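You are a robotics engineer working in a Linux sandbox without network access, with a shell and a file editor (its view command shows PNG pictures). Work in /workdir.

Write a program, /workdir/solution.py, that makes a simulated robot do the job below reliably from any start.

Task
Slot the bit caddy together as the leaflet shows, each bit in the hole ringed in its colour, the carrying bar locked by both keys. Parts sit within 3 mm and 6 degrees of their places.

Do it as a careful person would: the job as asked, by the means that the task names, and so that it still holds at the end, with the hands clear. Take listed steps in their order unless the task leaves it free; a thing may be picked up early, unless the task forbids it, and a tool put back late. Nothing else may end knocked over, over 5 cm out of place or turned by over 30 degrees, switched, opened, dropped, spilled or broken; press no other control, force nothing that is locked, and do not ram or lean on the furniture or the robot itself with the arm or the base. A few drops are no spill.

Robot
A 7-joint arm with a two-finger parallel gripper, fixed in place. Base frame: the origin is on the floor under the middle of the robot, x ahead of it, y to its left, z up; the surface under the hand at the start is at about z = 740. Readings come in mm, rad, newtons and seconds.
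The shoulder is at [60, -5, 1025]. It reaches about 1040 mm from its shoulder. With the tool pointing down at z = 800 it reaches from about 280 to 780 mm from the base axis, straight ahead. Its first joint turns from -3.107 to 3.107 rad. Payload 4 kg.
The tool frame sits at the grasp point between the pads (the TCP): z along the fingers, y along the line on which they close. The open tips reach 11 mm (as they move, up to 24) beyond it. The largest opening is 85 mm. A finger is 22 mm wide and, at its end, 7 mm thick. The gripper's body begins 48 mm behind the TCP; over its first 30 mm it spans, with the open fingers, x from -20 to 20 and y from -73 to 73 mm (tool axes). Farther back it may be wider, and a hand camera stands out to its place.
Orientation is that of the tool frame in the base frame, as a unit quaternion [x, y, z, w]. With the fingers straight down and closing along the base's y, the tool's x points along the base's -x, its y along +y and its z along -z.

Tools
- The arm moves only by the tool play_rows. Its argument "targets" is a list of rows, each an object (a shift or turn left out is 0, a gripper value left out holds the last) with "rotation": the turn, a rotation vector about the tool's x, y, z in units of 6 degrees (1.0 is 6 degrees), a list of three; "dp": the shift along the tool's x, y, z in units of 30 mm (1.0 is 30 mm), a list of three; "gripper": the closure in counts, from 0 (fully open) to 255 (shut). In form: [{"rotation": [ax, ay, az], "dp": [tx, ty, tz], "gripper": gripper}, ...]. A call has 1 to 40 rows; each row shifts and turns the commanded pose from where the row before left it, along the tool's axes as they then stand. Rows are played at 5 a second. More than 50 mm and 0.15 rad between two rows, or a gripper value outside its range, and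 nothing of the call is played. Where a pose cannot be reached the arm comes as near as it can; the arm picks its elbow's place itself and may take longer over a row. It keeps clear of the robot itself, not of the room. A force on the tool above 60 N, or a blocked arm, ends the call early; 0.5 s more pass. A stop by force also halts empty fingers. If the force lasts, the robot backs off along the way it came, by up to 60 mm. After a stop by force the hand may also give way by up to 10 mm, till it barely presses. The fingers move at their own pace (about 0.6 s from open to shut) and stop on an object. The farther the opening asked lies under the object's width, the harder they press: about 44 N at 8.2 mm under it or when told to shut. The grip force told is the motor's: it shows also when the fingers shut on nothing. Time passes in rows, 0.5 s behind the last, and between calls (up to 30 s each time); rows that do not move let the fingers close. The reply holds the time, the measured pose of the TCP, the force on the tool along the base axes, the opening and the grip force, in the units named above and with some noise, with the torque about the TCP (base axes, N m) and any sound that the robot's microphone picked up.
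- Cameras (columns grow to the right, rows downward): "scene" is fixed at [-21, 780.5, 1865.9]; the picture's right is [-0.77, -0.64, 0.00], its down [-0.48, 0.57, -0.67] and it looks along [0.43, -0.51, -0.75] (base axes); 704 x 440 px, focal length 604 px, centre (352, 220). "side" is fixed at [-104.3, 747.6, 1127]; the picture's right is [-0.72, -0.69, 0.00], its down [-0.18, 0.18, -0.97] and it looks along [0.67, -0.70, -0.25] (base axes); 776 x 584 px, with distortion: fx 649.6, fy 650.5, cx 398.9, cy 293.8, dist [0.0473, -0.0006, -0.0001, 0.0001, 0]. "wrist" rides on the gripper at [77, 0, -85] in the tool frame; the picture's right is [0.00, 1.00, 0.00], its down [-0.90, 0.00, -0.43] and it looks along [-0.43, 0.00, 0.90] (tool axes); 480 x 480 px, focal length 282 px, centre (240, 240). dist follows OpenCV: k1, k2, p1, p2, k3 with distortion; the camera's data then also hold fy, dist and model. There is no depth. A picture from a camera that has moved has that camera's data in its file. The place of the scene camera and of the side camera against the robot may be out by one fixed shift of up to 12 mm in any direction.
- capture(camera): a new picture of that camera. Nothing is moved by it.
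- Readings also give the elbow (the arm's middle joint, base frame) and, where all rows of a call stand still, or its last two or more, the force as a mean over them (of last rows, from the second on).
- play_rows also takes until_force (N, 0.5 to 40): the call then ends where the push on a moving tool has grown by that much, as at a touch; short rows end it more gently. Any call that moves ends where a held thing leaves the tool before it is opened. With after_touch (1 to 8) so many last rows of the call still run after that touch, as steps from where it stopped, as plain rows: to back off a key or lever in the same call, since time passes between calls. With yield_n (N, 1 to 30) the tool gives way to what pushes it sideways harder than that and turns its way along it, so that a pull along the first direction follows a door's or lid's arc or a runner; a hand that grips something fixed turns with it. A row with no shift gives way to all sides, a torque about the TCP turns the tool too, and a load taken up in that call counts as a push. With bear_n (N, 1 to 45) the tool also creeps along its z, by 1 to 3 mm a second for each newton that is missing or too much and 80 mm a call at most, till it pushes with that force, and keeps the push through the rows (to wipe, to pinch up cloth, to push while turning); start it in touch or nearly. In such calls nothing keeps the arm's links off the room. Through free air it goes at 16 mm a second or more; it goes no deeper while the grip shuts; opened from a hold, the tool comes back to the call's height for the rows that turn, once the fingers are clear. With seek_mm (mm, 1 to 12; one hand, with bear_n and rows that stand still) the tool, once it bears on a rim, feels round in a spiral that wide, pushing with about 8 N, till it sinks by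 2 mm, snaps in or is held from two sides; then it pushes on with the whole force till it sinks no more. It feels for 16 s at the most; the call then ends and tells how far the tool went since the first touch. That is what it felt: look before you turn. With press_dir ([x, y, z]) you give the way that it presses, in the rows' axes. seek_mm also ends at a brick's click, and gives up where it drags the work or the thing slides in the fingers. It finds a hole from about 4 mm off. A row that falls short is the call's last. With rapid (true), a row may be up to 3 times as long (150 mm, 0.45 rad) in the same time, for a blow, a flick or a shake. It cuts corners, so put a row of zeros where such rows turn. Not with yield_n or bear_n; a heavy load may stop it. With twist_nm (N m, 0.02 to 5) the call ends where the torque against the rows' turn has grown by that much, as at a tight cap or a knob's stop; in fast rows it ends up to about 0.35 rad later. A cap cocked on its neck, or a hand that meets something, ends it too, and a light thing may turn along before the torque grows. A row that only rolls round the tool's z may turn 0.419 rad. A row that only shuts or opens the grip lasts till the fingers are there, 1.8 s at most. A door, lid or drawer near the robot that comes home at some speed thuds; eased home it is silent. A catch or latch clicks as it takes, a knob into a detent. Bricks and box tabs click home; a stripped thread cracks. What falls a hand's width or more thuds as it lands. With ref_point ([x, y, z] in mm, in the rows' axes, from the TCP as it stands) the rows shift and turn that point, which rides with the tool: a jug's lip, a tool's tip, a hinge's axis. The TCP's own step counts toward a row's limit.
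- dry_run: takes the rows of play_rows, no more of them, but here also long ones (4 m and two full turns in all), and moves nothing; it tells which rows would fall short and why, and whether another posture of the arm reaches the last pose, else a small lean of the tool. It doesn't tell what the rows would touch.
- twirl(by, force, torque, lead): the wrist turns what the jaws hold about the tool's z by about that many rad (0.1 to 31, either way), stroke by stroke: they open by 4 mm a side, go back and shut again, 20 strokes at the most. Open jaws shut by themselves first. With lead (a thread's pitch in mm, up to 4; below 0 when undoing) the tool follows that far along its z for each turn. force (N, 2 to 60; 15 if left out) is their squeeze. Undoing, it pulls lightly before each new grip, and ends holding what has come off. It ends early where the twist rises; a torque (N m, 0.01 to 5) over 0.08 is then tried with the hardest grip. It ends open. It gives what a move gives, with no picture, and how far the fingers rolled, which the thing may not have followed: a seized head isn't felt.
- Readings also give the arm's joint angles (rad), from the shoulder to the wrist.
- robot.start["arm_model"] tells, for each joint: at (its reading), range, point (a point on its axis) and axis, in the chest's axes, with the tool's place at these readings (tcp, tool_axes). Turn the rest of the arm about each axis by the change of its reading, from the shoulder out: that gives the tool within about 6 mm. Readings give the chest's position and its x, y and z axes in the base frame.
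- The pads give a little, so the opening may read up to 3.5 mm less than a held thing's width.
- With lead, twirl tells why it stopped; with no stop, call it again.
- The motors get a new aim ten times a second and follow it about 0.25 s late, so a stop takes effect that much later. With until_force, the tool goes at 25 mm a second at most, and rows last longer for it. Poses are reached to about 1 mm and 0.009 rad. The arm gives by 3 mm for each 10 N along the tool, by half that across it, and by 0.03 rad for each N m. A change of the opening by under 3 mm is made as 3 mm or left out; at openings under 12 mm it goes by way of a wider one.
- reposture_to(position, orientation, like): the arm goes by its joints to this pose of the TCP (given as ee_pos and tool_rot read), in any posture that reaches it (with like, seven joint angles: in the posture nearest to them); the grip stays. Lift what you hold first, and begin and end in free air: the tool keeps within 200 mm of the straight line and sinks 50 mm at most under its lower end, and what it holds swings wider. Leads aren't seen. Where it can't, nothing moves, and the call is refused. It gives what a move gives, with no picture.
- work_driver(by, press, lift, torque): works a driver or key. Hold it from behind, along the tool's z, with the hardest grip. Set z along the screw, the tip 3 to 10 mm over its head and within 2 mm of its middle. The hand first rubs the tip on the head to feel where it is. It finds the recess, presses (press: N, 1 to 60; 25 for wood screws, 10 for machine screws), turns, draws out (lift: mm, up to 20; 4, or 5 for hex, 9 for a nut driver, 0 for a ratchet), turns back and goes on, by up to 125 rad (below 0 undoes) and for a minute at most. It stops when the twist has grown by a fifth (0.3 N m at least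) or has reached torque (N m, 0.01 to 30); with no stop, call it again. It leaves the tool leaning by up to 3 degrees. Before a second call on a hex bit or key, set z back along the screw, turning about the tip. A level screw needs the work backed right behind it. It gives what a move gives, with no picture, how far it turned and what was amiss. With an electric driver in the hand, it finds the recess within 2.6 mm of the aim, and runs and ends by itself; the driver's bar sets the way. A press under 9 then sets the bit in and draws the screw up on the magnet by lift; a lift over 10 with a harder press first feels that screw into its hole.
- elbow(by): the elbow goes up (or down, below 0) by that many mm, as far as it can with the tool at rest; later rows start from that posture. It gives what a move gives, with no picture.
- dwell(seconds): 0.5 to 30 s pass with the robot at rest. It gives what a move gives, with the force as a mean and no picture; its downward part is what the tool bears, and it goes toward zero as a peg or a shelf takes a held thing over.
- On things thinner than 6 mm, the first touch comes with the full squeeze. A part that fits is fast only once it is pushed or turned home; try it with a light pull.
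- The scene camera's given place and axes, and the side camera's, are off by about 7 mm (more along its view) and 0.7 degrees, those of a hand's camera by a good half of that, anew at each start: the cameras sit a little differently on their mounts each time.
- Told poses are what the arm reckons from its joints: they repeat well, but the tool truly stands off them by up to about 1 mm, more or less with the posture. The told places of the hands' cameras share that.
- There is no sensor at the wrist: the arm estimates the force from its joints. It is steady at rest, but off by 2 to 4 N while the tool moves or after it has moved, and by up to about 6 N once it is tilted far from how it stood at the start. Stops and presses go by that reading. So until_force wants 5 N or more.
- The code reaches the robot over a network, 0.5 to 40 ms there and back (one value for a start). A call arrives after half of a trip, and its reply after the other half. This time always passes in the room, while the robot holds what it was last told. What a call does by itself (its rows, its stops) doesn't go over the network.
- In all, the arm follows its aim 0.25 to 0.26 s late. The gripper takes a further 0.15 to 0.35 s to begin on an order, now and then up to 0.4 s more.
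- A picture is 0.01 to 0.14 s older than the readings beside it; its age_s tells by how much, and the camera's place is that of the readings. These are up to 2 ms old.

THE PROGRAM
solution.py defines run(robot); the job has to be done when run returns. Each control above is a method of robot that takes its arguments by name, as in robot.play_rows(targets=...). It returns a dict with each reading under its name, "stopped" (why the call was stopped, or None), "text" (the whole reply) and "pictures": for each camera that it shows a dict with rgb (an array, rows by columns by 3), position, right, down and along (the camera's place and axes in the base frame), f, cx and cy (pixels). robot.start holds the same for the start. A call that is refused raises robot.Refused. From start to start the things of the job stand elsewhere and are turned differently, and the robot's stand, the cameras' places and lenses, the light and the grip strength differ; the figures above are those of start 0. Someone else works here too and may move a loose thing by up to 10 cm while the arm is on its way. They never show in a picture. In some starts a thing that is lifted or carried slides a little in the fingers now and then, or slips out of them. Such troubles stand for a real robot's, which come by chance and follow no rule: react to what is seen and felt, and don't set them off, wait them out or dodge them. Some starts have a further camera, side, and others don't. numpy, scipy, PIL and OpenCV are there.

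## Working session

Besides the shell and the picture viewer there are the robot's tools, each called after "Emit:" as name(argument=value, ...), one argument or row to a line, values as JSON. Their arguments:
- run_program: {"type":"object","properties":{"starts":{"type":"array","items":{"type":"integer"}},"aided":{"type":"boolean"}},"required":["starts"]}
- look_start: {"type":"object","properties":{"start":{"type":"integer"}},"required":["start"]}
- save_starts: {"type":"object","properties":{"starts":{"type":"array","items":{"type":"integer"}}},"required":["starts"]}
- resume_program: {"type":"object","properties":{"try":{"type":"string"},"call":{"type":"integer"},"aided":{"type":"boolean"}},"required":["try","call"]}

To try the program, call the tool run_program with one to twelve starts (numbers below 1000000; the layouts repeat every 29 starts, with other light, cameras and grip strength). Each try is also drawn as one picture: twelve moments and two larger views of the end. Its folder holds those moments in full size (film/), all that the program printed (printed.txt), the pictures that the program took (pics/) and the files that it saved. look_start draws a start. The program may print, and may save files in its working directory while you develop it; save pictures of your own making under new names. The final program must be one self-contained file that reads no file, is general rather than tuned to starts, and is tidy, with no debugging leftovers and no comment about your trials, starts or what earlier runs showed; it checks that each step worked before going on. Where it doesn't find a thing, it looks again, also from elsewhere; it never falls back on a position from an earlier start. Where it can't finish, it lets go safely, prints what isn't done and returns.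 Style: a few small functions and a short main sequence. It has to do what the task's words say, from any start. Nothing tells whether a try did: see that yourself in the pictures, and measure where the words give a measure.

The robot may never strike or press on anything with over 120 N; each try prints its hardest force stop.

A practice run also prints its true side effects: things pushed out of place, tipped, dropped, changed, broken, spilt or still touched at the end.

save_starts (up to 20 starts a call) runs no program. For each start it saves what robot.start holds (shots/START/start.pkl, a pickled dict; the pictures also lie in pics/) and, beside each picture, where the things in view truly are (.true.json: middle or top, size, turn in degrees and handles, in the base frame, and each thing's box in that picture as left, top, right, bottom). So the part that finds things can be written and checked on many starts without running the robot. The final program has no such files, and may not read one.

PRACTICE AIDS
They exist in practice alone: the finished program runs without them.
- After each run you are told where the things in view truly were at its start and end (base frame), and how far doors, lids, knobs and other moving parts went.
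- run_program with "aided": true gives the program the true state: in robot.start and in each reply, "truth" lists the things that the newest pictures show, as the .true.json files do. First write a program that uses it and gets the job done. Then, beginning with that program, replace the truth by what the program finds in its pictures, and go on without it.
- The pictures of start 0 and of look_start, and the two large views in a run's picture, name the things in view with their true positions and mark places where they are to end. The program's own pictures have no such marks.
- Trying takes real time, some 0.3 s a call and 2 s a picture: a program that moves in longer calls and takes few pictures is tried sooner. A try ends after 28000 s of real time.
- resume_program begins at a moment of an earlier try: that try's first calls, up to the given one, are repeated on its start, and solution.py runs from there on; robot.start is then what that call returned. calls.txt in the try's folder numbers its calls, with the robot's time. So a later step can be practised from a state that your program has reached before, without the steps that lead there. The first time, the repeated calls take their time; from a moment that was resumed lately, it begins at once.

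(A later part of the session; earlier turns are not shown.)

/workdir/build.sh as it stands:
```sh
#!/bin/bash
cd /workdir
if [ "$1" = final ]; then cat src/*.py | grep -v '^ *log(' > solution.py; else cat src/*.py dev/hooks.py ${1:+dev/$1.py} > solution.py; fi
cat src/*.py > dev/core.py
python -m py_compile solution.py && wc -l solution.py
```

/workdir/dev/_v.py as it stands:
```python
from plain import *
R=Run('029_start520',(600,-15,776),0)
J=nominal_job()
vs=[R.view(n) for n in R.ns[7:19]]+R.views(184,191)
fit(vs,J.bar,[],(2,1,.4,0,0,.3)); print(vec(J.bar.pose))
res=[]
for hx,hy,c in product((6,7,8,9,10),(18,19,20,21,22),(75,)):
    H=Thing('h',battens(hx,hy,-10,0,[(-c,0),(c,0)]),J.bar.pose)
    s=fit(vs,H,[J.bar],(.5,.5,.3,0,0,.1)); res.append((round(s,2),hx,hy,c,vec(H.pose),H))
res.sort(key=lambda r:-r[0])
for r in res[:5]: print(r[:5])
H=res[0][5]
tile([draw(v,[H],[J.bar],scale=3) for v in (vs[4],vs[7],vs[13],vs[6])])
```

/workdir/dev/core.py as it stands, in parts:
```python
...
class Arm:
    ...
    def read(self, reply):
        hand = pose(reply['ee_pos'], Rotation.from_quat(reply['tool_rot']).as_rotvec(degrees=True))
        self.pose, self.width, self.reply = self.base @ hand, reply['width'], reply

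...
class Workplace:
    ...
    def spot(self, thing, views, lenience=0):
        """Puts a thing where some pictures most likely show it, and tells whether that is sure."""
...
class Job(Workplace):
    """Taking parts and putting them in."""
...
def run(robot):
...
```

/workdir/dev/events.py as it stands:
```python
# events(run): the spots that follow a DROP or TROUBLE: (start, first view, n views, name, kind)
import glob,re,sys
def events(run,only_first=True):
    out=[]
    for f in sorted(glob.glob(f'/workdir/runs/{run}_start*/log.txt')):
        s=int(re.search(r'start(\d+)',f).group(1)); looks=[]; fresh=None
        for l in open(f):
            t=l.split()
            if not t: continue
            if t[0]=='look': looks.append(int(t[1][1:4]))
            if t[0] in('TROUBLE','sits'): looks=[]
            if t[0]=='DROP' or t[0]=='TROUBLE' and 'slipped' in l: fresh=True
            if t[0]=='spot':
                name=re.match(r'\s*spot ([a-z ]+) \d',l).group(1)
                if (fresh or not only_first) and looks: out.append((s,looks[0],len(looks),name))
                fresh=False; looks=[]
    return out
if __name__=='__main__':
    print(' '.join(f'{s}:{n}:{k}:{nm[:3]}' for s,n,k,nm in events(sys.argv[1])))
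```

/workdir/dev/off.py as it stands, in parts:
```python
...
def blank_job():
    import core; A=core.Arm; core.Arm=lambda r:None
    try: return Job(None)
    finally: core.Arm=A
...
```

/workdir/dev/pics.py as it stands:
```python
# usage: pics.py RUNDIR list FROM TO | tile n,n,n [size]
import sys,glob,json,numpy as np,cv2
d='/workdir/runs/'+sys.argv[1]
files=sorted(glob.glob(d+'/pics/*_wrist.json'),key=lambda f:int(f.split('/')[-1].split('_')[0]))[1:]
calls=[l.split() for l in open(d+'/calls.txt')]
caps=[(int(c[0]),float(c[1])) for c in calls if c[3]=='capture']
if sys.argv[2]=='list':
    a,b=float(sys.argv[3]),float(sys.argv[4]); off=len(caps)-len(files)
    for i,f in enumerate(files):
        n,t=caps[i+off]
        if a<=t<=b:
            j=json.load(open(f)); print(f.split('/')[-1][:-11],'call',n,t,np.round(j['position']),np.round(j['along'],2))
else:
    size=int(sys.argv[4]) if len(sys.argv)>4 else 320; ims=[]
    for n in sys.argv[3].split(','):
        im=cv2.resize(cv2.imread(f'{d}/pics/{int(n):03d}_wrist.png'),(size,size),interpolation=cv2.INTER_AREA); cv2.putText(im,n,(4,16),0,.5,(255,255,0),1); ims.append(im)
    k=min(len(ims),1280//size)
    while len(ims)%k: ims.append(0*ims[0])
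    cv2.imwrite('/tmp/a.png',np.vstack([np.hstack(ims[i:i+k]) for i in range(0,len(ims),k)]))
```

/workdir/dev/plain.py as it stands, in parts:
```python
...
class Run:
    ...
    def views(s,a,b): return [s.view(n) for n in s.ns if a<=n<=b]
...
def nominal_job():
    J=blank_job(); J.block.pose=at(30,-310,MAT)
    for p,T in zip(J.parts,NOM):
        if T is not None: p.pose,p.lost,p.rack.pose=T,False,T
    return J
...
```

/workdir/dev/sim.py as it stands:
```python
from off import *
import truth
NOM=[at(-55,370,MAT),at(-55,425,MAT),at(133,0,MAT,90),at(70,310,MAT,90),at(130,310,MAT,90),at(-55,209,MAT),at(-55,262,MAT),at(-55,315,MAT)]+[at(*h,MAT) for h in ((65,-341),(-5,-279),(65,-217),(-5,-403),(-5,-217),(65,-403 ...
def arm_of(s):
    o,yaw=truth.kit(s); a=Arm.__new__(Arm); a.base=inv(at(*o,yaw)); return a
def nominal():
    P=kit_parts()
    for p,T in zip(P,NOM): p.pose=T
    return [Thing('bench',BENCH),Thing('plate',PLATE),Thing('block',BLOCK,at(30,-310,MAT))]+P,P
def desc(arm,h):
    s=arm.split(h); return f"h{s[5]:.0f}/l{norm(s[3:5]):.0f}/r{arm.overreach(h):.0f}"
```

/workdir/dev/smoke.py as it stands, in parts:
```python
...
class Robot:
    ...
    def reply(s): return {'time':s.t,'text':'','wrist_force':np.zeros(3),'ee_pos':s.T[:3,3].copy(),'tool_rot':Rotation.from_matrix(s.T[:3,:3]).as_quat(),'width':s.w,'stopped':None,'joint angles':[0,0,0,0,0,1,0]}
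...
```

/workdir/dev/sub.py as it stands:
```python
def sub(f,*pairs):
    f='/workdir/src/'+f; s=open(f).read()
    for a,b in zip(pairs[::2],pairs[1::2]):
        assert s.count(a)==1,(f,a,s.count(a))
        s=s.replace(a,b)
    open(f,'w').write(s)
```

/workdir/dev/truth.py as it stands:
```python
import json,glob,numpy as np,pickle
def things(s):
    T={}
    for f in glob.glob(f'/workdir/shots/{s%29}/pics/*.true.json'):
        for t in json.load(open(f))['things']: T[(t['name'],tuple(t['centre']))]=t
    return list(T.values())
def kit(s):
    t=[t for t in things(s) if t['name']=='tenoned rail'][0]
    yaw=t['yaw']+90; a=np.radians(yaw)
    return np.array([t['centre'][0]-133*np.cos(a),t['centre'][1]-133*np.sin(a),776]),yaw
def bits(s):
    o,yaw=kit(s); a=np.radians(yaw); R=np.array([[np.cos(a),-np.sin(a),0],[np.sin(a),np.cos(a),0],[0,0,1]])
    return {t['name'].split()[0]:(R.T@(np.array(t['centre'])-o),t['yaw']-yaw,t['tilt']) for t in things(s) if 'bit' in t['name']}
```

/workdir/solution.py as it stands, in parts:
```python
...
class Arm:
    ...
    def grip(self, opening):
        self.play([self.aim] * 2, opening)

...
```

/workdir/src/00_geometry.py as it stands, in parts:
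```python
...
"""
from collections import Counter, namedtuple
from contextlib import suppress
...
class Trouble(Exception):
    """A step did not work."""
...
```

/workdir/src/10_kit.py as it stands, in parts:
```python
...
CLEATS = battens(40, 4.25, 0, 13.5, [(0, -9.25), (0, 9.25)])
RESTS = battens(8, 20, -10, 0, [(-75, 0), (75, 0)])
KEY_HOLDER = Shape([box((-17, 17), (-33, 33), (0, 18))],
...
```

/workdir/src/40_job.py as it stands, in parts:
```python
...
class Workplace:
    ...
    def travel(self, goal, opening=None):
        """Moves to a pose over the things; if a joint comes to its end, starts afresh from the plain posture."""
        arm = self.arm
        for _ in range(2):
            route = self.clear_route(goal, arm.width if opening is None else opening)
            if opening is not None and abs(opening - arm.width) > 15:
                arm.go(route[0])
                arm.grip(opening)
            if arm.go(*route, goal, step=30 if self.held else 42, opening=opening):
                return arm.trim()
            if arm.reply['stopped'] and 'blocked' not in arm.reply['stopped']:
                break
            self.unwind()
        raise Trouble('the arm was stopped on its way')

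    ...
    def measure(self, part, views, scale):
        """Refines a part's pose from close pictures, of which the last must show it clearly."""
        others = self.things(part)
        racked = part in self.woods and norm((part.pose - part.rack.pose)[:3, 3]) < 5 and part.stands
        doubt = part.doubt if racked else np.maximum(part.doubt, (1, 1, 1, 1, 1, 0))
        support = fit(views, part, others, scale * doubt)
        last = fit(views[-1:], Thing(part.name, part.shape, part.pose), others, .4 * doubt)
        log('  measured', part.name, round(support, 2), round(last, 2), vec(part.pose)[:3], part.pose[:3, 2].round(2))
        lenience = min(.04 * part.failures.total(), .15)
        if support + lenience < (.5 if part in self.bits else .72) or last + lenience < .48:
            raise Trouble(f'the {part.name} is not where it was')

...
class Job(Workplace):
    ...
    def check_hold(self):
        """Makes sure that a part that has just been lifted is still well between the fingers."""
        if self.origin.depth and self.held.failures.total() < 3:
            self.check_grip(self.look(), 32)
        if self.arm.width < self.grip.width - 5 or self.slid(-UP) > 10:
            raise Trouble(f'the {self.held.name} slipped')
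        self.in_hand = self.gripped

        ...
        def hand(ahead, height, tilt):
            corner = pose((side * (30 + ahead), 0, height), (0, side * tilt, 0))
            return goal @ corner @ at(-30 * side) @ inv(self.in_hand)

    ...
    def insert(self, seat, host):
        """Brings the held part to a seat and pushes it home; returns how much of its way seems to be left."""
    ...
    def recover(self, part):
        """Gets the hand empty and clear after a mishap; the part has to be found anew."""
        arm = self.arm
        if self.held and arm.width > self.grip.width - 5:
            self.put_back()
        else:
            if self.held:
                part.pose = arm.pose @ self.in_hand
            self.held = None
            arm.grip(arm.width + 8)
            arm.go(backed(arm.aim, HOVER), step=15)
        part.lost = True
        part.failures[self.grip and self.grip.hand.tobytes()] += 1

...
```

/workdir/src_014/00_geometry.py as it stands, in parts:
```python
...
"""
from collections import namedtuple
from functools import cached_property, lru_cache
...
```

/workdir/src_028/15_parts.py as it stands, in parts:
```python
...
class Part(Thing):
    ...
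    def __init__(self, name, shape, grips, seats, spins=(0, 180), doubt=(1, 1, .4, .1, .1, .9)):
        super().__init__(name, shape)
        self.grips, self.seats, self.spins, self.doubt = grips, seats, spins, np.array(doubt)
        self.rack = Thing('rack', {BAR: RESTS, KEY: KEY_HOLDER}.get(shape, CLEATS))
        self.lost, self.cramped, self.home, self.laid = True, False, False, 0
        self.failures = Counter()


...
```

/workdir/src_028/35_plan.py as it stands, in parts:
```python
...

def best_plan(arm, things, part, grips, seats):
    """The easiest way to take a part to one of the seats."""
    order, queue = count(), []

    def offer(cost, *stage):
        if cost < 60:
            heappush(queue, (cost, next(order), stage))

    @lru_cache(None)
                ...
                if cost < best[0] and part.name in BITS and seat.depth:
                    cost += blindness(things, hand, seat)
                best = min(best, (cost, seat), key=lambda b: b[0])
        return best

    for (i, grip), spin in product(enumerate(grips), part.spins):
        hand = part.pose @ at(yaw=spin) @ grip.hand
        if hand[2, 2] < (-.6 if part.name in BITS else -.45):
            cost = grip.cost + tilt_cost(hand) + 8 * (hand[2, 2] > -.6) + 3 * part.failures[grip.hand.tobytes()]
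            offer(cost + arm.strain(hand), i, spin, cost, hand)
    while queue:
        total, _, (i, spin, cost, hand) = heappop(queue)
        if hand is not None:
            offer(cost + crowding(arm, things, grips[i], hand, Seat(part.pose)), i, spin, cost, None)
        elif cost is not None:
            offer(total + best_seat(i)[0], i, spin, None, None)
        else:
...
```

View /tmp/a.png

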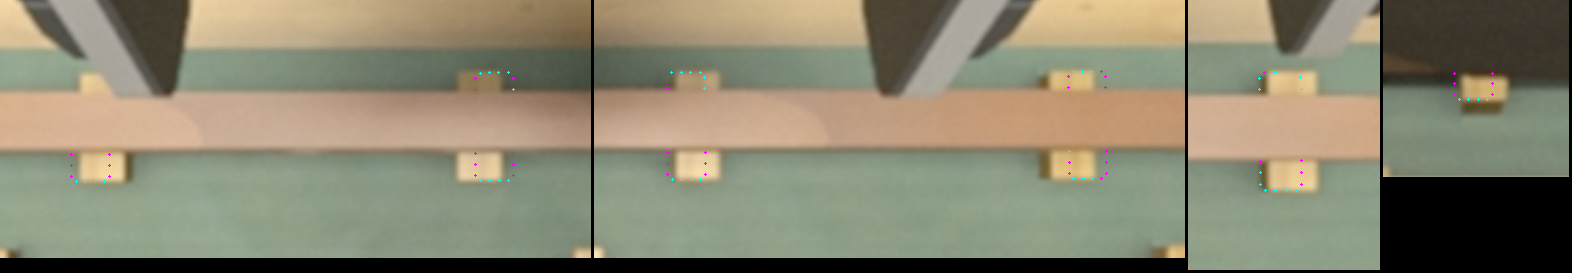

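```bash
cd /workdir/dev; sed -i 's/product((6,7,8,9,10),(18,19,20,21,22),(75,))/product((7,8,9),(20,),(69,70,71))/; s/^tile.*//' _v.py; OMP_NUM_THREADS=1 python _v.py; sed -i 's/RESTS = battens(8, 20, -10, 0, \[(-75, 0), (75, 0)\])/RESTS = battens(8, 20, -10, 0, [(-70, 0), (70, 0)])/' ../src/10_kit.py; cd ..; ./build.sh final; cd dev; (OMP_NUM_THREADS=1 python woodstock.py $(for s in $(seq 510 519); do echo 028:$s; done) $(for s in $(seq 520 529); do echo 029:$s; done) $(for s in $(seq 400 409); do echo 023:$s; done) > /tmp/ws.txt 2>&1 &) ; sleep 520; cat /tmp/ws.txt
```

```text
calib 1.0 [ 0.08 -0.88  0.    0.    0.   -0.06]
[-132.99   -0.01  -14.46    0.      0.     90.06]
(np.float64(1.0), 8, 20, 70, array([-132.89,    0.05,  -14.66,    0.  ,    0.  ,   90.07]))
(np.float64(0.81), 7, 20, 69, array([-132.86,    0.12,  -14.55,    0.  ,    0.  ,   90.07]))
(np.float64(0.8), 8, 20, 69, array([-132.87,   -0.87,  -14.75,    0.  ,    0.  ,   90.06]))
(np.float64(0.8), 8, 20, 71, array([-132.88,    0.75,  -14.49,    0.  ,    0.  ,   90.07]))
(np.float64(0.79), 7, 20, 71, array([-132.89,   -0.02,  -14.65,    0.  ,    0.  ,   90.07]))
1681 solution.py
510 58s blo 93/63 bar 86/61 sid 89/0 sid 87/61 ten 87/53 gab 82/44 gab 83/45 div 93/45 div 93/52 div 90/52 key 93/43 key 96/48
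511 59s blo 88/57 bar 97/65 sid 92/0 sid 88/66 ten 85/44 gab 90/56 gab 87/56 div 93/0 div 95/75 div 93/68 key 95/42 key 95/45
512 59s blo 93/58 bar 90/61 sid 89/37 sid 84/54 ten 90/58 gab 82/44 gab 83/47 div 93/0 div 93/0 div 92/50 key 92/48 key 94/46
513 58s blo 94/71 bar 83/66 sid 86/0 sid 84/59 ten 88/64 gab 77/48 gab 81/49 div 91/0 div 86/70 div 85/70@-68,314 key 93/55 key 92/66
514 56s blo 88/57 bar 79/52 sid 83/0 sid 79/51 ten 84/51 gab 83/47 gab 79/47 div 91/0 div 89/39 div 90/43 key 93/49 key 89/49
515 57s blo 91/63 bar 89/64 sid 89/0 sid 83/42 ten 85/59 gab 82/46 gab 83/48 div 92/54 div 92/54 div 89/57 key 91/54 key 91/40
516 56s blo 89/56 bar 85/44 sid 89/66 sid 83/59 ten 87/57 gab 82/48 gab 83/50 div 92/64 div 92/64 div 91/64 key 89/41 key 92/43
517 56s blo 88/59 bar 88/64 sid 90/0 sid 89/66 ten 89/61 gab 85/49 gab 83/50 div 94/0 div 94/50 div 90/50 key 97/56 key 96/56
518 59s blo 92/61 bar 95/64 sid 89/0 sid 88/61 ten 89/45 gab 87/49 gab 84/49 div 95/0 div 94/0 div 96/53 key 96/47 key 96/60
519 57s blo 92/63 bar 84/54 sid 91/0 sid 89/67 ten 88/59 gab 82/49 gab 84/51 div 96/52 div 96/60 div 91/60 key 88/50 key 88/51
520 56s blo 91/56 bar 83/55 sid 82/53 sid 78/53 ten 83/34 gab 77/39 gab 76/40 div 93/51 div 91/51 div 90/52 key 92/58 key 89/61
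521 56s blo 95/68 bar 91/70 sid 90/0 sid 88/65 ten 88/51 gab 83/56 gab 85/56 div 95/0 div 95/78 div 97/78 key 97/58 key 95/61
522 53s blo 87/56 bar 98/63 sid 90/0 sid 89/46 ten 88/53 gab 78/41 gab 83/43 div 95/0 div 95/0 div 94/67 key 97/35 key 95/46
523 52s blo 95/68 bar 93/71 sid 93/0 sid 93/71 ten 92/51 gab 88/58 gab 86/61 div 96/0 div 96/0 div 97/78 key 98/55 key 96/58
524 54s blo 92/63 bar 92/68 sid 92/68 sid 88/64 ten 92/64 gab 86/55 gab 85/58 div 96/0 div 95/0 div 92/68 key 96/47 key 97/50
525 55s blo 93/61 bar 91/64 sid 88/0 sid 83/58 ten 88/55 gab 81/48 gab 81/49 div 94/0 div 94/72 div 96/78 key 92/47 key 92/55
526 56s blo 90/67 bar 88/70 sid 90/0 sid 84/68 ten 90/66 gab 83/56 gab 85/59 div 94/0 div 94/58 div 92/60 key 95/0 key 97/57
527 55s blo 92/62 bar 83/50 sid 92/70 sid 88/50 ten 91/50 gab 82/58 gab 82/58 div 95/53 div 93/53 div 92/54 key 92/58 key 91/60
```

```bash
cd /workdir; sed -n 415,430p runs/029_start528/calls.txt; cat /tmp/ws.txt | tail -n +19; cd dev; python pics.py 029_start528 list 725 830;  python pics.py 029_start528 tile 426,430,433,443,446,448,450,452,454,456,461,465 320
```

```text
415 797.3 s play_rows
416 799.0 s play_rows
417 799.0 s capture
418 802.5 s play_rows
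419 803.9 s play_rows
420 805.4 s play_rows
421 805.4 s capture
422 808.7 s play_rows
423 810.0 s play_rows
424 811.4 s play_rows
425 812.3 s play_rows
426 814.1 s play_rows
427 817.5 s play_rows
428 817.5 s capture
429 820.1 s play_rows
430 820.1 s capture
426 call 384 725.5 [487. 243. 944.] [-0.1  -0.01 -0.99]
430 call 388 731.8 [501. 242. 935.] [-0.1 -0.  -1. ]
433 call 391 736.6 [501. 245. 954.] [-0.1  -0.01 -1.  ]
443 call 401 751.7 [ 445.  183. 1049.] [-0.01 -0.   -1.  ]
446 call 403 753.9 [ 446.  303. 1049.] [-0.01 -0.   -1.  ]
448 call 405 756.0 [ 545.  303. 1049.] [-0.01 -0.   -1.  ]
450 call 407 758.2 [ 544.  183. 1048.] [-0.01 -0.   -1.  ]
452 call 409 787.8 [683. 203. 995.] [-0.71 -0.   -0.7 ]
454 call 411 790.2 [600. 242. 941.] [-0.71 -0.   -0.7 ]
456 call 413 792.2 [655. 282. 921.] [-0.71 -0.   -0.7 ]
461 call 417 799.0 [644. 243. 893.] [-0.71 -0.   -0.7 ]
465 call 421 805.4 [629. 243. 882.] [-0.71 -0.   -0.7 ]
472 call 428 817.5 [ 462.  123. 1047.] [-0.01 -0.   -1.  ]
474 call 430 820.1 [ 463.  244. 1047.] [-0.01 -0.   -1.  ]
476 call 432 823.2 [ 563.  244. 1047.] [-0.01 -0.   -1.  ]
478 call 434 826.2 [ 563.  123. 1047.] [-0.01 -0.   -1.  ]
```

View /tmp/a.png

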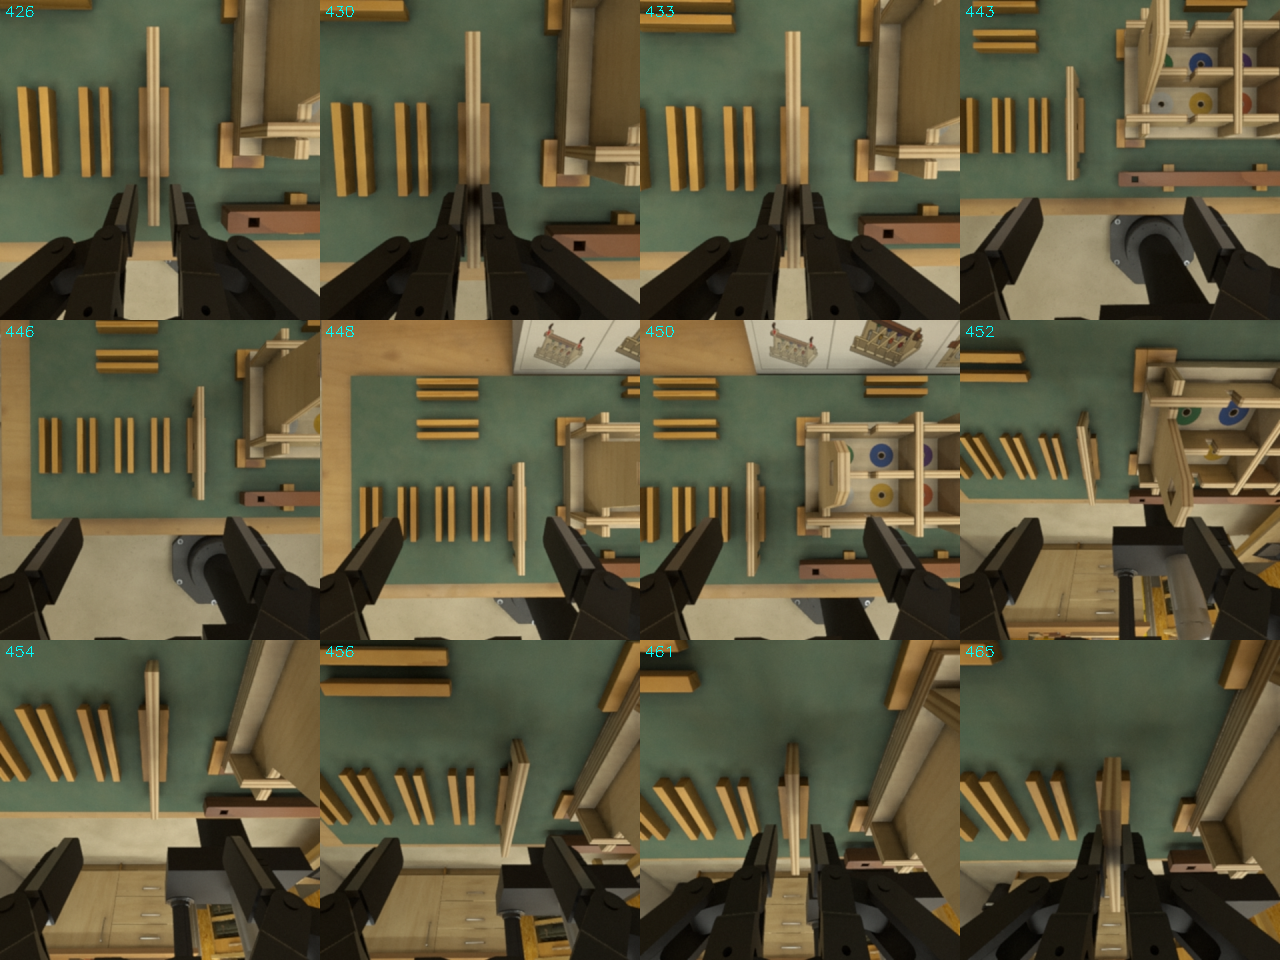

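```bash
cd /workdir/dev; cat > _e.py <<'E'
import sys; sys.path.insert(0,'/workdir/dev')
from sub import sub
sub('00_geometry.py','from collections import Counter, namedtuple','from collections import namedtuple')
sub('15_parts.py','''        self.failures = Counter()
''','''        self.failures = []      # the grip of each try that has failed
''')
sub('35_plan.py','''def best_plan(''','''def distrust(part, grip):
    """The cost of a grip that has failed on a part; the other grips across the same width have a share in it."""
    return sum(1 + 2 * np.array_equal(grip.hand, failed.hand)
               for failed in part.failures if failed and failed.width == grip.width)


def best_plan(''','3 * part.failures[grip.hand.tobytes()]','distrust(part, grip)')
sub('40_job.py','.04 * part.failures.total()','.04 * len(part.failures)','self.held.failures.total() < 3','len(self.held.failures) < 3',
'part.failures[self.grip and self.grip.hand.tobytes()] += 1','part.failures.append(self.grip)',
"raise Trouble('the arm was stopped on its way')","""raise Trouble(f'the arm was stopped on its way ({arm.reply["stopped"] or "it fell short"})')""")
E
python _e.py; cd ..; grep -n "failures" src/*.py dev/hooks.py dev/t3.py dev/t5.py dev/smoke.py dev/sim.py; ./build.sh final; awk 'length>120' solution.py; cat /tmp/ws.txt | tail -n +19; cat dev/test_plan4.py
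```

```text
src/15_parts.py:23:        self.failures = []      # the grip of each try that has failed
src/35_plan.py:101:               for failed in part.failures if failed and failed.width == grip.width)
src/40_job.py:189:        lenience = min(.04 * len(part.failures), .15)
src/40_job.py:268:        if self.origin.depth and len(self.held.failures) < 3:
src/40_job.py:452:        part.failures.append(self.grip)
dev/t5.py:23:    try: self.persist(parts, lambda part: part.home or self.arm.reply['time'] > 1250 or part.failures.total() > 5, 3)
1687 solution.py
528 54s blo 83/55 bar 86/56 sid 82/47 sid 77/47 ten 83/52 gab 75/41 gab 78/43 div 91/0 div 87/59 div 83/59 key 92/47 key 91/48
529 55s blo 91/60 bar 91/43 sid 89/68 sid 86/64 ten 90/60 gab 85/49 gab 85/52 div 92/0 div 92/62 div 89/65 key 94/48 key 94/52
from test_stock import *
from sim import arm_of
import sim,os
def tscene(s,noise,seed):
    j=blank_job(); j.block.pose=at(30,-310,MAT); j.arm=arm_of(s)
    for p,T in zip(j.parts,sim.NOM): p.pose,p.lost=T,False
    for p in j.woods: p.rack.pose=p.pose
    W=[j.bench,j.plate,j.block]
    T=truth.bits(s); B=pickle.load(open(f'/tmp/bits{s}.pk','rb')) if os.path.exists(f'/tmp/bits{s}.pk') else None; rng=np.random.default_rng(s); r2=np.random.default_rng(seed)
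    for b in j.bits:
        c,y,t=T[b.name]
        if t<10: b.pose=at(c[0],c[1],c[2]-43.5); continue
        C=[]
        for g in(1,-1):
            a=np.array([g*np.sin(np.radians(y))*np.sin(np.radians(t)),-g*np.cos(np.radians(y))*np.sin(np.radians(t)),np.cos(np.radians(t))])
            if B and (t<72 or t>100): a=B[b.name][:3,2]
            b.pose=pose(c,swing(UP,a))@pose(-43.5*UP); sk=apply(b.pose,b.shape.skin)
            if abs(W[0].distance(sk).min())<2: b.pose=moved(b.pose,-W[0].distance(sk).min()*UP)
            pen=min(o.distance(apply(b.pose,b.shape.skin)).min() for o in W[:3])
            C.append(((a@B[b.name][:3,2] if B else min(pen,-1)+.1*rng.random()),b.pose))
        b.pose=moved(max(C,key=lambda x:x[0])[1],noise*r2.normal(size=3))
    return j
def handle(s,j):
    out=[]
    for rnd in range(2):
      for bit in sorted(j.bits,key=lambda b:-b.middle[2]):
        for k in range(3):
            if bit.stands: break
            loose=[o.middle for o in j.bits if o is not bit and not o.stands]
            seats=[Seat(pose(h),-UP,24,sum(max(100-norm(h-p),0) for p in loose)/25) for h in j.free_holes(bit)]
            try: p=j.plan(bit,side_grips(bit)+bit.grips,seats)
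            except Trouble: out.append(bit.name[:3]+' NONE!!'); break
            out.append(f"{bit.name[:3]} {p.cost:.0f}/{'pinch' if p.grip.width==14 else 'shank' if p.grip.width==8 else 'head'}{'-tight' if p.grip.opening==p.grip.width+4 else ''}{'' if p.seat.depth else '-lay'}")
            bit.pose=p.seat.pose; bit.laid+=not p.seat.depth
    return out
if __name__=='__main__':
  for s in map(int,sys.argv[3:]):
    t=time.time(); print(s,', '.join(handle(s,tscene(s,float(sys.argv[1]),int(sys.argv[2])+s))),f'{time.time()-t:.0f}s',flush=True)
```

```bash
cd /workdir/dev; sed -i 's/part.failures.total()/len(part.failures)/' t5.py; sleep 200; cat /tmp/ws.txt | tail -n +21; ps aux | grep -c woodstock
```

```text
400 52s blo 90/58 bar 92/61 sid 88/0 sid 85/60 ten 92/0 gab 81/53 gab 85/55 div 92/0 div 92/60 div 91/62 key 94/57 key 97/59
401 53s blo 90/56 bar 92/64 sid 91/0 sid 87/62 ten 90/57 gab 85/54 gab 87/54 div 96/0 div 94/0 div 95/71 key 94/0 key 96/56
402 58s blo 90/61 bar 87/60 sid 81/0 sid 74/56 ten 84/55 gab 75/42 gab 81/45 div 95/0 div 91/53 div 86/59 key 93/51 key 95/52
403 58s blo 91/58 bar 92/65 sid 92/0 sid 90/62 ten 94/60 gab 86/53 gab 86/55 div 96/0 div 95/53 div 91/55 key 92/49 key 92/49
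404 59s blo 90/59 bar 87/61 sid 90/0 sid 90/63 ten 83/45 gab 81/52 gab 81/52 div 96/0 div 94/0 div 92/68 key 93/49 key 91/50
405 59s blo 94/61 bar 91/63 sid 91/0 sid 93/65 ten 93/0 gab 87/58 gab 87/60 div 98/53 div 96/53 div 96/72 key 97/53 key 97/56
4
```

```bash
cd /workdir/dev; sleep 45; cat /tmp/ws.txt | tail -n +27; (OMP_NUM_THREADS=1 python test_plan4.py 0 0 $(seq 0 14) > /tmp/p1.txt 2>&1 &); OMP_NUM_THREADS=1 timeout 500 python test_plan4.py 0 0 $(seq 15 28) > /tmp/p2.txt 2>&1; cat /tmp/p1.txt /tmp/p2.txt
```

```text
406 64s blo 89/60 bar 94/69 sid 90/0 sid 78/46 ten 93/65 gab 84/48 gab 82/50 div 94/56 div 91/56 div 91/57 key 96/44 key 94/44
407 64s blo 93/59 bar 83/40 sid 90/0 sid 87/58 ten 90/59 gab 82/48 gab 84/50 div 94/71 div 93/71 div 90/71 key 93/46 key 91/46
0 blu 12/shank, gre 17/pinch-lay, gre 3/head 65s
1 bla 7/shank, pur 10/shank, blu 13/head-tight, gre 12/head 72s
2 pur 6/shank, gre 12/shank 16s
3 pur 6/shank, blu 11/shank, gre 19/pinch-lay, gre 3/head, bla 17/pinch-lay, bla 2/head 53s
4 blu 5/head, gre 3/head 2s
5 bla 7/shank, blu 4/head, gre 11/head 19s
6 gre 11/shank 16s
7 pur 8/shank, gre 8/head, bla 15/head-lay, bla 1/head 20s
8 blu 12/shank, gre 12/head-lay, gre 3/head 43s
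9 bla 13/shank, pur 12/shank, blu 16/pinch-lay, blu 2/head 49s
10 gre 5/head 2s
11 pur 10/head, gre 17/pinch-lay, gre 3/head 39s
12 blu 8/shank, gre 15/shank, bla 14/head-lay, bla 1/head 41s
13 gre 9/shank, blu 7/head, bla 20/head-lay, bla 1/head 62s
15 pur 10/shank, blu 10/head, gre 7/head 81s
16 blu 7/head, gre 17/pinch-lay, gre 3/head, bla 12/head-lay, bla 1/head 41s
17 pur 18/pinch-lay, pur 1/head, blu 13/head-lay, blu 2/head, gre 18/pinch-lay, gre 3/head, bla 16/pinch-lay, bla 1/head 73s
18 blu 8/shank, gre 9/head 7s
19 gre 7/head, bla 11/head-lay, bla 1/head, pur 18/pinch-lay, pur 2/head, blu 3/head 47s
20 bla 6/shank, pur 9/shank, blu 12/head, gre 17/head-lay, gre 4/head 47s
21 pur 7/head, blu 19/shank-lay, blu 2/head, gre 10/head 59s
22 blu 4/head, bla 12/head-lay, bla 1/head, gre 12/head-lay, gre 4/head 60s
23 pur 2/head, blu 18/pinch-lay, blu 3/head, gre 4/head 35s
24 pur 8/shank, blu 4/head, gre 16/pinch-lay, gre 4/head 25s
```

```bash
cd /workdir/dev; sleep 100; tail -n 1 /tmp/p1.txt; OMP_NUM_THREADS=1 timeout 300 python test_plan4.py 0 0 25 26 27 28 > /tmp/p2.txt 2>&1 & cd /workdir/dev; OMP_NUM_THREADS=1 python events.py 026 | head -c 900; echo; wait; cat /tmp/p2.txt; tail -n 2 /tmp/ws.txt
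```

```text
14 bla 2/head, blu 5/head, gre 7/shank 6s
410:12:4:gab 411:26:4:ten 413:26:4:ten 413:41:4:ten 413:57:4:sid 413:86:4:sid 413:145:4:div 413:161:4:div 415:26:4:ten 415:42:4:sid 415:61:5:sid 415:98:4:div 415:115:4:div 415:136:4:div 417:19:4:gab 417:79:4:sid 417:102:4:sid 417:138:4:div 417:159:4:div 419:12:4:gab 421:19:4:gab 424:12:4:gab 426:26:4:ten 430:19:4:gab

25 pur 3/head, bla 10/shank, blu 4/head, gre 16/head-lay, gre 4/head 33s
26 pur 9/shank, blu 13/shank, gre 5/head 20s
27 bla 10/shank, blu 11/shank, gre 17/head-lay, gre 4/head 53s
28 pur 11/shank, blu 16/pinch-lay, blu 2/head, gre 3/head, bla 12/head-lay, bla 1/head 58s
408 92s blo 92/61 bar 83/51 sid 92/0 sid 90/47 ten 92/0 gab 86/49 gab 84/53 div 96/53 div 95/54 div 94/55 key 93/52 key 92/54
409 94s blo 94/68 bar 93/73 sid 90/0 sid 91/52 ten 93/67 gab 81/50 gab 83/51 div 95/73 div 92/73 div 90/73 key 96/62 key 96/66
```

```bash
cd /workdir; ./build.sh t3 >/dev/null; ./build.sh final; cd dev; (OMP_NUM_THREADS=1 python test_spot.py 026 410:12:4:gab 411:26:4:ten 413:57:4:sid 413:145:4:div 415:61:5:sid 417:138:4:div 419:12:4:gab 430:19:4:gab > /tmp/p1.txt 2>&1 &) ; OMP_NUM_THREADS=1 python test_stock.py 020 351 355; cd ..; for n in 0 5 13; do OMP_NUM_THREADS=1 timeout 200 python dev/smoke.py $n | tail -n 2; done; cat /tmp/p1.txt; awk 'length>120' solution.py; python -m pyflakes solution.py 2>&1 | head
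```

```text
1687 solution.py
351 110s blk 0.94/1 gab 0.88/1 gab 0.86/1 ten 0.93/1 sid 0.85/1 sid 0.88/1 div 0.96/1 div 0.96/1 div 0.92/1 bla* 0.72/2 pur* 0.74/1 blu* 0.78/2 gre* 0.71/2 red 1.12/1 ora 1.09/1 yel 1.11/2 whi 1.12/1 bar 0.94/0 key 0.97/1 key 0.94/1
355 108s blk 0.91/1 gab 0.80/2 gab 0.82/2 ten 0.81/1 sid 0.81/2 sid 0.71/2 div 0.90/2 div 0.87/1 div 0.87/1 bla* 0.78/1 pur* 0.72/2 blu 1.05/1 gre* 0.73/0 red 1.07/1 ora 1.11/1 yel 1.13/1 whi 0.99/1 bar 0.83/1 key 0.90/1 key 0.90/1
410:12:4:gab 0.85 err 2 [-23.  11.   6.] [ 0. -1.  0.] 24s 
411:26:4:ten 0.9 err 1 [-1.  0. 26.] [ 0. -0.  1.] 24s 
413:57:4:sid 0.85 err 0 [ 96. 284. -10.] [ 0.9 -0.  -0.4] 29s 
413:145:4:div 1.13 err 1 [  1. -56.  21.] [ 0. -0.  1.] 4s 
415:61:5:sid 0.98 err 2 [134.   1.  -4.] [ 1.  0. -0.] 1s 
417:138:4:div 0.95 err 1 [-71. 226.  -5.] [-0.1  1.  -0. ] 23s 
419:12:4:gab 0.88 err 2 [-23.  -3.   6.] [-0. -1.  0.] 25s 
430:19:4:gab 0.85 err 4 [-64. 425.  36.] [-0. -0.  1.] 26s 
python3.13: No module named pyflakesTraceback (most recent call last):
  File "/workdir/dev/smoke.py", line 38, in <module>
    r=Robot(); S.run(r); print('end',round(r.t),[p.name[:3] for p in J[0].parts if p.home])
               ~~~~~^^^
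  File "/workdir/solution.py", line 1680, in run
    job.take_stock()
    ~~~~~~~~~~~~~~^^
  File "/workdir/solution.py", line 1293, in take_stock
    if not self.spot(self.block, views):
           ~~~~~~~~~^^^^^^^^^^^^^^^^^^^
  File "/workdir/solution.py", line 1282, in spot
    support, enough = spot_fresh(views, thing, self.things(thing)), .7
                      ~~~~~~~~~~^^^^^^^^^^^^^^^^^^^^^^^^^^^^^^^^^^
  File "/workdir/solution.py", line 749, in spot_fresh
    guesses = likeliest(views, whole, others, upright_guesses(views, thing, others), 2.5, 6)
                                              ~~~~~~~~~~~~~~~^^^^^^^^^^^^^^^^^^^^^^
  File "/workdir/solution.py", line 667, in upright_guesses
    colour = cv2.dilate(pooled(views, [view.paint(*woods) for view in views], plane) / 255, np.ones((5, 5)))
                                       ^^^^^^^^^^
AttributeError: 'NoneType' object has no attribute 'paint'
Traceback (most recent call last):
  File "/workdir/dev/smoke.py", line 38, in <module>
    r=Robot(); S.run(r); print('end',round(r.t),[p.name[:3] for p in J[0].parts if p.home])
               ~~~~~^^^
  File "/workdir/solution.py", line 1680, in run
    job.take_stock()
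    ~~~~~~~~~~~~~~^^
  File "/workdir/solution.py", line 1293, in take_stock
    if not self.spot(self.block, views):
           ~~~~~~~~~^^^^^^^^^^^^^^^^^^^
  File "/workdir/solution.py", line 1282, in spot
    support, enough = spot_fresh(views, thing, self.things(thing)), .7
                      ~~~~~~~~~~^^^^^^^^^^^^^^^^^^^^^^^^^^^^^^^^^^
  File "/workdir/solution.py", line 749, in spot_fresh
    guesses = likeliest(views, whole, others, upright_guesses(views, thing, others), 2.5, 6)
                                              ~~~~~~~~~~~~~~~^^^^^^^^^^^^^^^^^^^^^^
  File "/workdir/solution.py", line 667, in upright_guesses
    colour = cv2.dilate(pooled(views, [view.paint(*woods) for view in views], plane) / 255, np.ones((5, 5)))
                                       ^^^^^^^^^^
AttributeError: 'NoneType' object has no attribute 'paint'
Traceback (most recent call last):
  File "/workdir/dev/smoke.py", line 38, in <module>
    r=Robot(); S.run(r); print('end',round(r.t),[p.name[:3] for p in J[0].parts if p.home])
               ~~~~~^^^
  File "/workdir/solution.py", line 1680, in run
    job.take_stock()
    ~~~~~~~~~~~~~~^^
  File "/workdir/solution.py", line 1293, in take_stock
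    if not self.spot(self.block, views):
           ~~~~~~~~~^^^^^^^^^^^^^^^^^^^
  File "/workdir/solution.py", line 1282, in spot
    support, enough = spot_fresh(views, thing, self.things(thing)), .7
                      ~~~~~~~~~~^^^^^^^^^^^^^^^^^^^^^^^^^^^^^^^^^^
  File "/workdir/solution.py", line 749, in spot_fresh
    guesses = likeliest(views, whole, others, upright_guesses(views, thing, others), 2.5, 6)
                                              ~~~~~~~~~~~~~~~^^^^^^^^^^^^^^^^^^^^^^
  File "/workdir/solution.py", line 667, in upright_guesses
    colour = cv2.dilate(pooled(views, [view.paint(*woods) for view in views], plane) / 255, np.ones((5, 5)))
                                       ^^^^^^^^^^
AttributeError: 'NoneType' object has no attribute 'paint'
```

```bash
cd /workdir; grep -n "spot_wood" dev/*.py | cut -c1-220
```

```text
dev/smoke.py:30:def spot_wood(views,t,others,fallen):
dev/smoke.py:37:S.spot_wood,S.spot_bit=spot_wood,spot_bit
```

```bash
cd /workdir/dev; cat > _v.py <<'E'
from plain import *
def test(name,o,a,b,i,gone):
    R=Run(name,o,0); J=nominal_job(); vs=R.views(a,b)
    for k in gone: J.parts[k].pose=None
    for p in J.woods: p.rack.pose=None
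    J.spot(J.parts[i],vs)
test('029_start528',(550,35,776),258,264,4,[0,1,2,3])
test('029_start528',(550,35,776),366,372,7,[0,1,2,3,4,6])
test('029_start520',(600,-15,776),184,191,17,[])
test('029_start520',(600,-15,776),184,191,18,[])
R=Run('029_start520',(600,-15,776),0); J=blank_job(); J.spot(J.block,R.views(149,155))
E
OMP_NUM_THREADS=1 python _v.py
```

```text
calib 1.0 [-0.44 -1.    0.    0.    0.    0.07]
  spot side rail 0.83 (array([130.69, 309.65, -24.22]), array([0., 0., 1.]), np.float64(89.99))
calib 1.0 [-0.44 -1.    0.    0.    0.    0.07]
  spot divider 0.72 (array([-54.53, 314.34, -23.88]), array([0., 0., 1.]), np.float64(-0.1))
calib 1.0 [ 0.08 -0.88  0.    0.    0.   -0.06]
  spot key 0.9 (array([-104.43, -249.81,  -24.31]), array([0., 0., 1.]), np.float64(0.26))
calib 1.0 [ 0.08 -0.88  0.    0.    0.   -0.06]
  spot key 0.93 (array([-104.51, -319.94,  -24.16]), array([0., 0., 1.]), np.float64(0.22))
calib 1.0 [ 0.08 -0.88  0.    0.    0.   -0.06]
  spot block 0.88 (array([  30.56, -310.08,  -23.85]), array([0., 0., 1.]), np.float64(-0.02))
```

```bash
cd /workdir; sed -i 's/def spot_wood(views,t,others,fallen):/def spot_wood(views,t,others):/; s/S.spot_wood,S.spot_bit=spot_wood,spot_bit/S.spot_fresh=S.spot_fallen=spot_wood; S.spot_bit=spot_bit/' dev/smoke.py; sed -n 25,40p dev/smoke.py | cut -c1-200; (OMP_NUM_THREADS=1 timeout 300 python dev/smoke.py 0 | tail -n 4 > /tmp/p1.txt 2>&1 &); for n in 5 13; do OMP_NUM_THREADS=1 timeout 200 python dev/smoke.py $n | tail -n 4; done; cat /tmp/p1.txt
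```

```text
        return s.reply()
def find_plate(j):
    J.append(j); o,yaw=truth.kit(seed); j.arm.rebase(at(*o,yaw)); j.arm.white=np.zeros(3); j.arm.look=lambda: None
S.Job.find_plate=find_plate
S.fit=lambda *a,**k: .95; S.likeness=lambda v,t,o,p,b: np.ones(len(p))*.9
def spot_wood(views,t,others):
    j=J[0]
    if t is j.block: t.pose=at(30,-310,MAT)
    elif fallen and t is not j.bar: t.pose=at(0,0,44.5 if t.name=='divider' else 24.5,70)@pose(turn=(-90,0,0))@pose(-t.shape.middle) if t.name!='key' else at(-125,-180,MAT+4.5,20)@pose(turn=(-90,0,0))
    else: t.pose=NOM[j.parts.index(t)]
    return .9
def spot_bit(v,t,*a): t.pose=NOM[J[0].parts.index(t)]; return .9
S.spot_fresh=S.spot_fallen=spot_wood; S.spot_bit=spot_bit
r=Robot(); S.run(r); print('end',round(r.t),[p.name[:3] for p in J[0].parts if p.home])
Traceback (most recent call last):
  File "/workdir/dev/smoke.py", line 38, in <module>
    r=Robot(); S.run(r); print('end',round(r.t),[p.name[:3] for p in J[0].parts if p.home])
               ~~~~~^^^
  File "/workdir/solution.py", line 1680, in run
    job.take_stock()
    ~~~~~~~~~~~~~~^^
  File "/workdir/solution.py", line 1296, in take_stock
    self.spot(part, views)
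    ~~~~~~~~~^^^^^^^^^^^^^
  File "/workdir/solution.py", line 1282, in spot
    support, enough = spot_fresh(views, thing, self.things(thing)), .7
                      ~~~~~~~~~~^^^^^^^^^^^^^^^^^^^^^^^^^^^^^^^^^^
  File "/workdir/dev/smoke.py", line 33, in spot_wood
    elif fallen and t is not j.bar: t.pose=at(0,0,44.5 if t.name=='divider' else 24.5,70)@pose(turn=(-90,0,0))@pose(-t.shape.middle) if t.name!='key' else at(-125,-180,MAT+4.5,20)@pose(turn=(-90,0,0))@pose(-t.shape.middle)
         ^^^^^^
NameError: name 'fallen' is not defined
Traceback (most recent call last):
  File "/workdir/dev/smoke.py", line 38, in <module>
    r=Robot(); S.run(r); print('end',round(r.t),[p.name[:3] for p in J[0].parts if p.home])
               ~~~~~^^^
  File "/workdir/solution.py", line 1680, in run
    job.take_stock()
    ~~~~~~~~~~~~~~^^
  File "/workdir/solution.py", line 1296, in take_stock
    self.spot(part, views)
    ~~~~~~~~~^^^^^^^^^^^^^
  File "/workdir/solution.py", line 1282, in spot
    support, enough = spot_fresh(views, thing, self.things(thing)), .7
                      ~~~~~~~~~~^^^^^^^^^^^^^^^^^^^^^^^^^^^^^^^^^^
  File "/workdir/dev/smoke.py", line 33, in spot_wood
    elif fallen and t is not j.bar: t.pose=at(0,0,44.5 if t.name=='divider' else 24.5,70)@pose(turn=(-90,0,0))@pose(-t.shape.middle) if t.name!='key' else at(-125,-180,MAT+4.5,20)@pose(turn=(-90,0,0))@pose(-t.shape.middle)
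         ^^^^^^
NameError: name 'fallen' is not defined
Traceback (most recent call last):
  File "/workdir/dev/smoke.py", line 38, in <module>
    r=Robot(); S.run(r); print('end',round(r.t),[p.name[:3] for p in J[0].parts if p.home])
               ~~~~~^^^
  File "/workdir/solution.py", line 1680, in run
    job.take_stock()
    ~~~~~~~~~~~~~~^^
  File "/workdir/solution.py", line 1296, in take_stock
    self.spot(part, views)
    ~~~~~~~~~^^^^^^^^^^^^^
  File "/workdir/solution.py", line 1282, in spot
    support, enough = spot_fresh(views, thing, self.things(thing)), .7
                      ~~~~~~~~~~^^^^^^^^^^^^^^^^^^^^^^^^^^^^^^^^^^
  File "/workdir/dev/smoke.py", line 33, in spot_wood
    elif fallen and t is not j.bar: t.pose=at(0,0,44.5 if t.name=='divider' else 24.5,70)@pose(turn=(-90,0,0))@pose(-t.shape.middle) if t.name!='key' else at(-125,-180,MAT+4.5,20)@pose(turn=(-90,0,0))@pose(-t.shape.middle)
         ^^^^^^
NameError: name 'fallen' is not defined
```

```bash
cd /workdir; sed -i 's/    elif fallen and t is not j.bar/    elif t.rack.pose is not None and t is not j.bar/' dev/smoke.py; (OMP_NUM_THREADS=1 timeout 400 python dev/smoke.py 0 2>&1 | tail -n 6 > /tmp/p1.txt  &); for n in 5 13; do OMP_NUM_THREADS=1 timeout 250 python dev/smoke.py $n 2>&1 | tail -n 6; done; cat /tmp/p1.txt; sed -n 1,24p dev/smoke.py | cut -c1-220
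```

```text
The caddy is complete.
end 1062 ['gab', 'gab', 'ten', 'sid', 'sid', 'div', 'div', 'div', 'bla', 'pur', 'blu', 'gre', 'red', 'ora', 'yel', 'whi', 'bar', 'key', 'key']
The caddy is complete.
end 1068 ['gab', 'gab', 'ten', 'sid', 'sid', 'div', 'div', 'div', 'bla', 'pur', 'blu', 'gre', 'red', 'ora', 'yel', 'whi', 'bar', 'key', 'key']
The caddy is complete.
end 1062 ['gab', 'gab', 'ten', 'sid', 'sid', 'div', 'div', 'div', 'bla', 'pur', 'blu', 'gre', 'red', 'ora', 'yel', 'whi', 'bar', 'key', 'key']
"""runs the built solution.py with a fake robot and stubbed vision"""
import sys,os,importlib.util,numpy as np
sys.path.insert(0,'/workdir/dev'); import truth
os.makedirs('/tmp/smoke',exist_ok=True); os.chdir('/tmp/smoke')
spec=importlib.util.spec_from_file_location('sol','/workdir/solution.py'); S=importlib.util.module_from_spec(spec); spec.loader.exec_module(S)
from scipy.spatial.transform import Rotation
at,pose,MAT=S.at,S.pose,S.MAT; norm=np.linalg.norm
NOM=[at(-55,370,MAT),at(-55,425,MAT),at(133,0,MAT,90),at(70,310,MAT,90),at(130,310,MAT,90),at(-55,209,MAT),at(-55,262,MAT),at(-55,315,MAT)]+[at(*h,MAT) for h in ((65,-341),(-5,-279),(65,-217),(-5,-403),(-5,-217),(65,-403
seed=int(sys.argv[1]); J=[]
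class Robot:
    class Refused(Exception): pass
    def __init__(s):
        s.T=S.hand_at((500,-200,1040),180); s.w=85; s.t=0; s.start=s.reply(); s.start['pictures']={'wrist':{'rgb':np.array([seed])}}
    def reply(s): return {'time':s.t,'text':'','wrist_force':np.zeros(3),'ee_pos':s.T[:3,3].copy(),'tool_rot':Rotation.from_matrix(s.T[:3,:3]).as_quat(),'width':s.w,'stopped':None,'joint angles':[0,0,0,0,0,1,0]}
    def play_rows(s,targets,**o):
        assert 1<=len(targets)<=40
        for r in targets:
            assert norm(r['dp'])*30<=50, r
            assert norm(r['rotation'])*6<=8.59, r
            s.T=s.T@pose(np.array(r['dp'])*30,np.array(r['rotation'])*6); s.t+=.2
            if 'gripper' in r:
                s.w=85.3-r['gripper']/3
                if r['gripper']==255 and J[0].grip and not J[0].held: s.w=J[0].grip.width
        s.t+=.5
```

```bash
cd /workdir; python - <<'E'
s=open('dev/smoke.py').read()
s=s.replace("r=Robot(); S.run(r)","""if os.environ.get('FAIL'):
    rng=np.random.default_rng(seed); ch=S.Job.check_hold; pr=Robot.play_rows
    def check_hold(j):
        if rng.random()<.25: raise S.Trouble('test slip')
        ch(j)
    def play_rows(s,targets,**o):
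        rep=pr(s,targets,**o)
        if J and J[0].held and not o and rng.random()<.02: rep['stopped']='left the tool'
        return rep
    S.Job.check_hold=check_hold; Robot.play_rows=play_rows
r=Robot(); S.run(r)""")
open('dev/smoke.py','w').write(s)
E
(FAIL=1 OMP_NUM_THREADS=1 timeout 280 python dev/smoke.py 1 > /tmp/p1.txt 2>&1 &); FAIL=1 OMP_NUM_THREADS=1 timeout 280 python dev/smoke.py 7 2>&1 | tail -n 14; sleep 5; tail -n 14 /tmp/p1.txt
```

```text
Trying again: the arm was stopped on its way (left the tool).
Trying again: test slip.
Trying again: test slip.
Trying again: test slip.
Trying again: test slip.
Trying again: test slip.
Trying again: test slip.
Trying again: test slip.
Trying again: test slip.
The caddy is complete.
end 1720 ['gab', 'gab', 'ten', 'sid', 'sid', 'div', 'div', 'div', 'bla', 'pur', 'blu', 'gre', 'red', 'ora', 'yel', 'whi', 'bar', 'key', 'key']
Trying again: test slip.
Trying again: test slip.
Trying again: test slip.
Trying again: test slip.
The caddy is complete.
end 1332 ['gab', 'gab', 'ten', 'sid', 'sid', 'div', 'div', 'div', 'bla', 'pur', 'blu', 'gre', 'red', 'ora', 'yel', 'whi', 'bar', 'key', 'key']
```

```bash
cd /workdir; cp -r src src_030; cp solution.py solution_030.py; grep -c "log(" solution.py; grep -n "^ *log(" solution.py | head -3; ps aux | grep python | grep -v grep | wc -l
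```

```text
3
1
```

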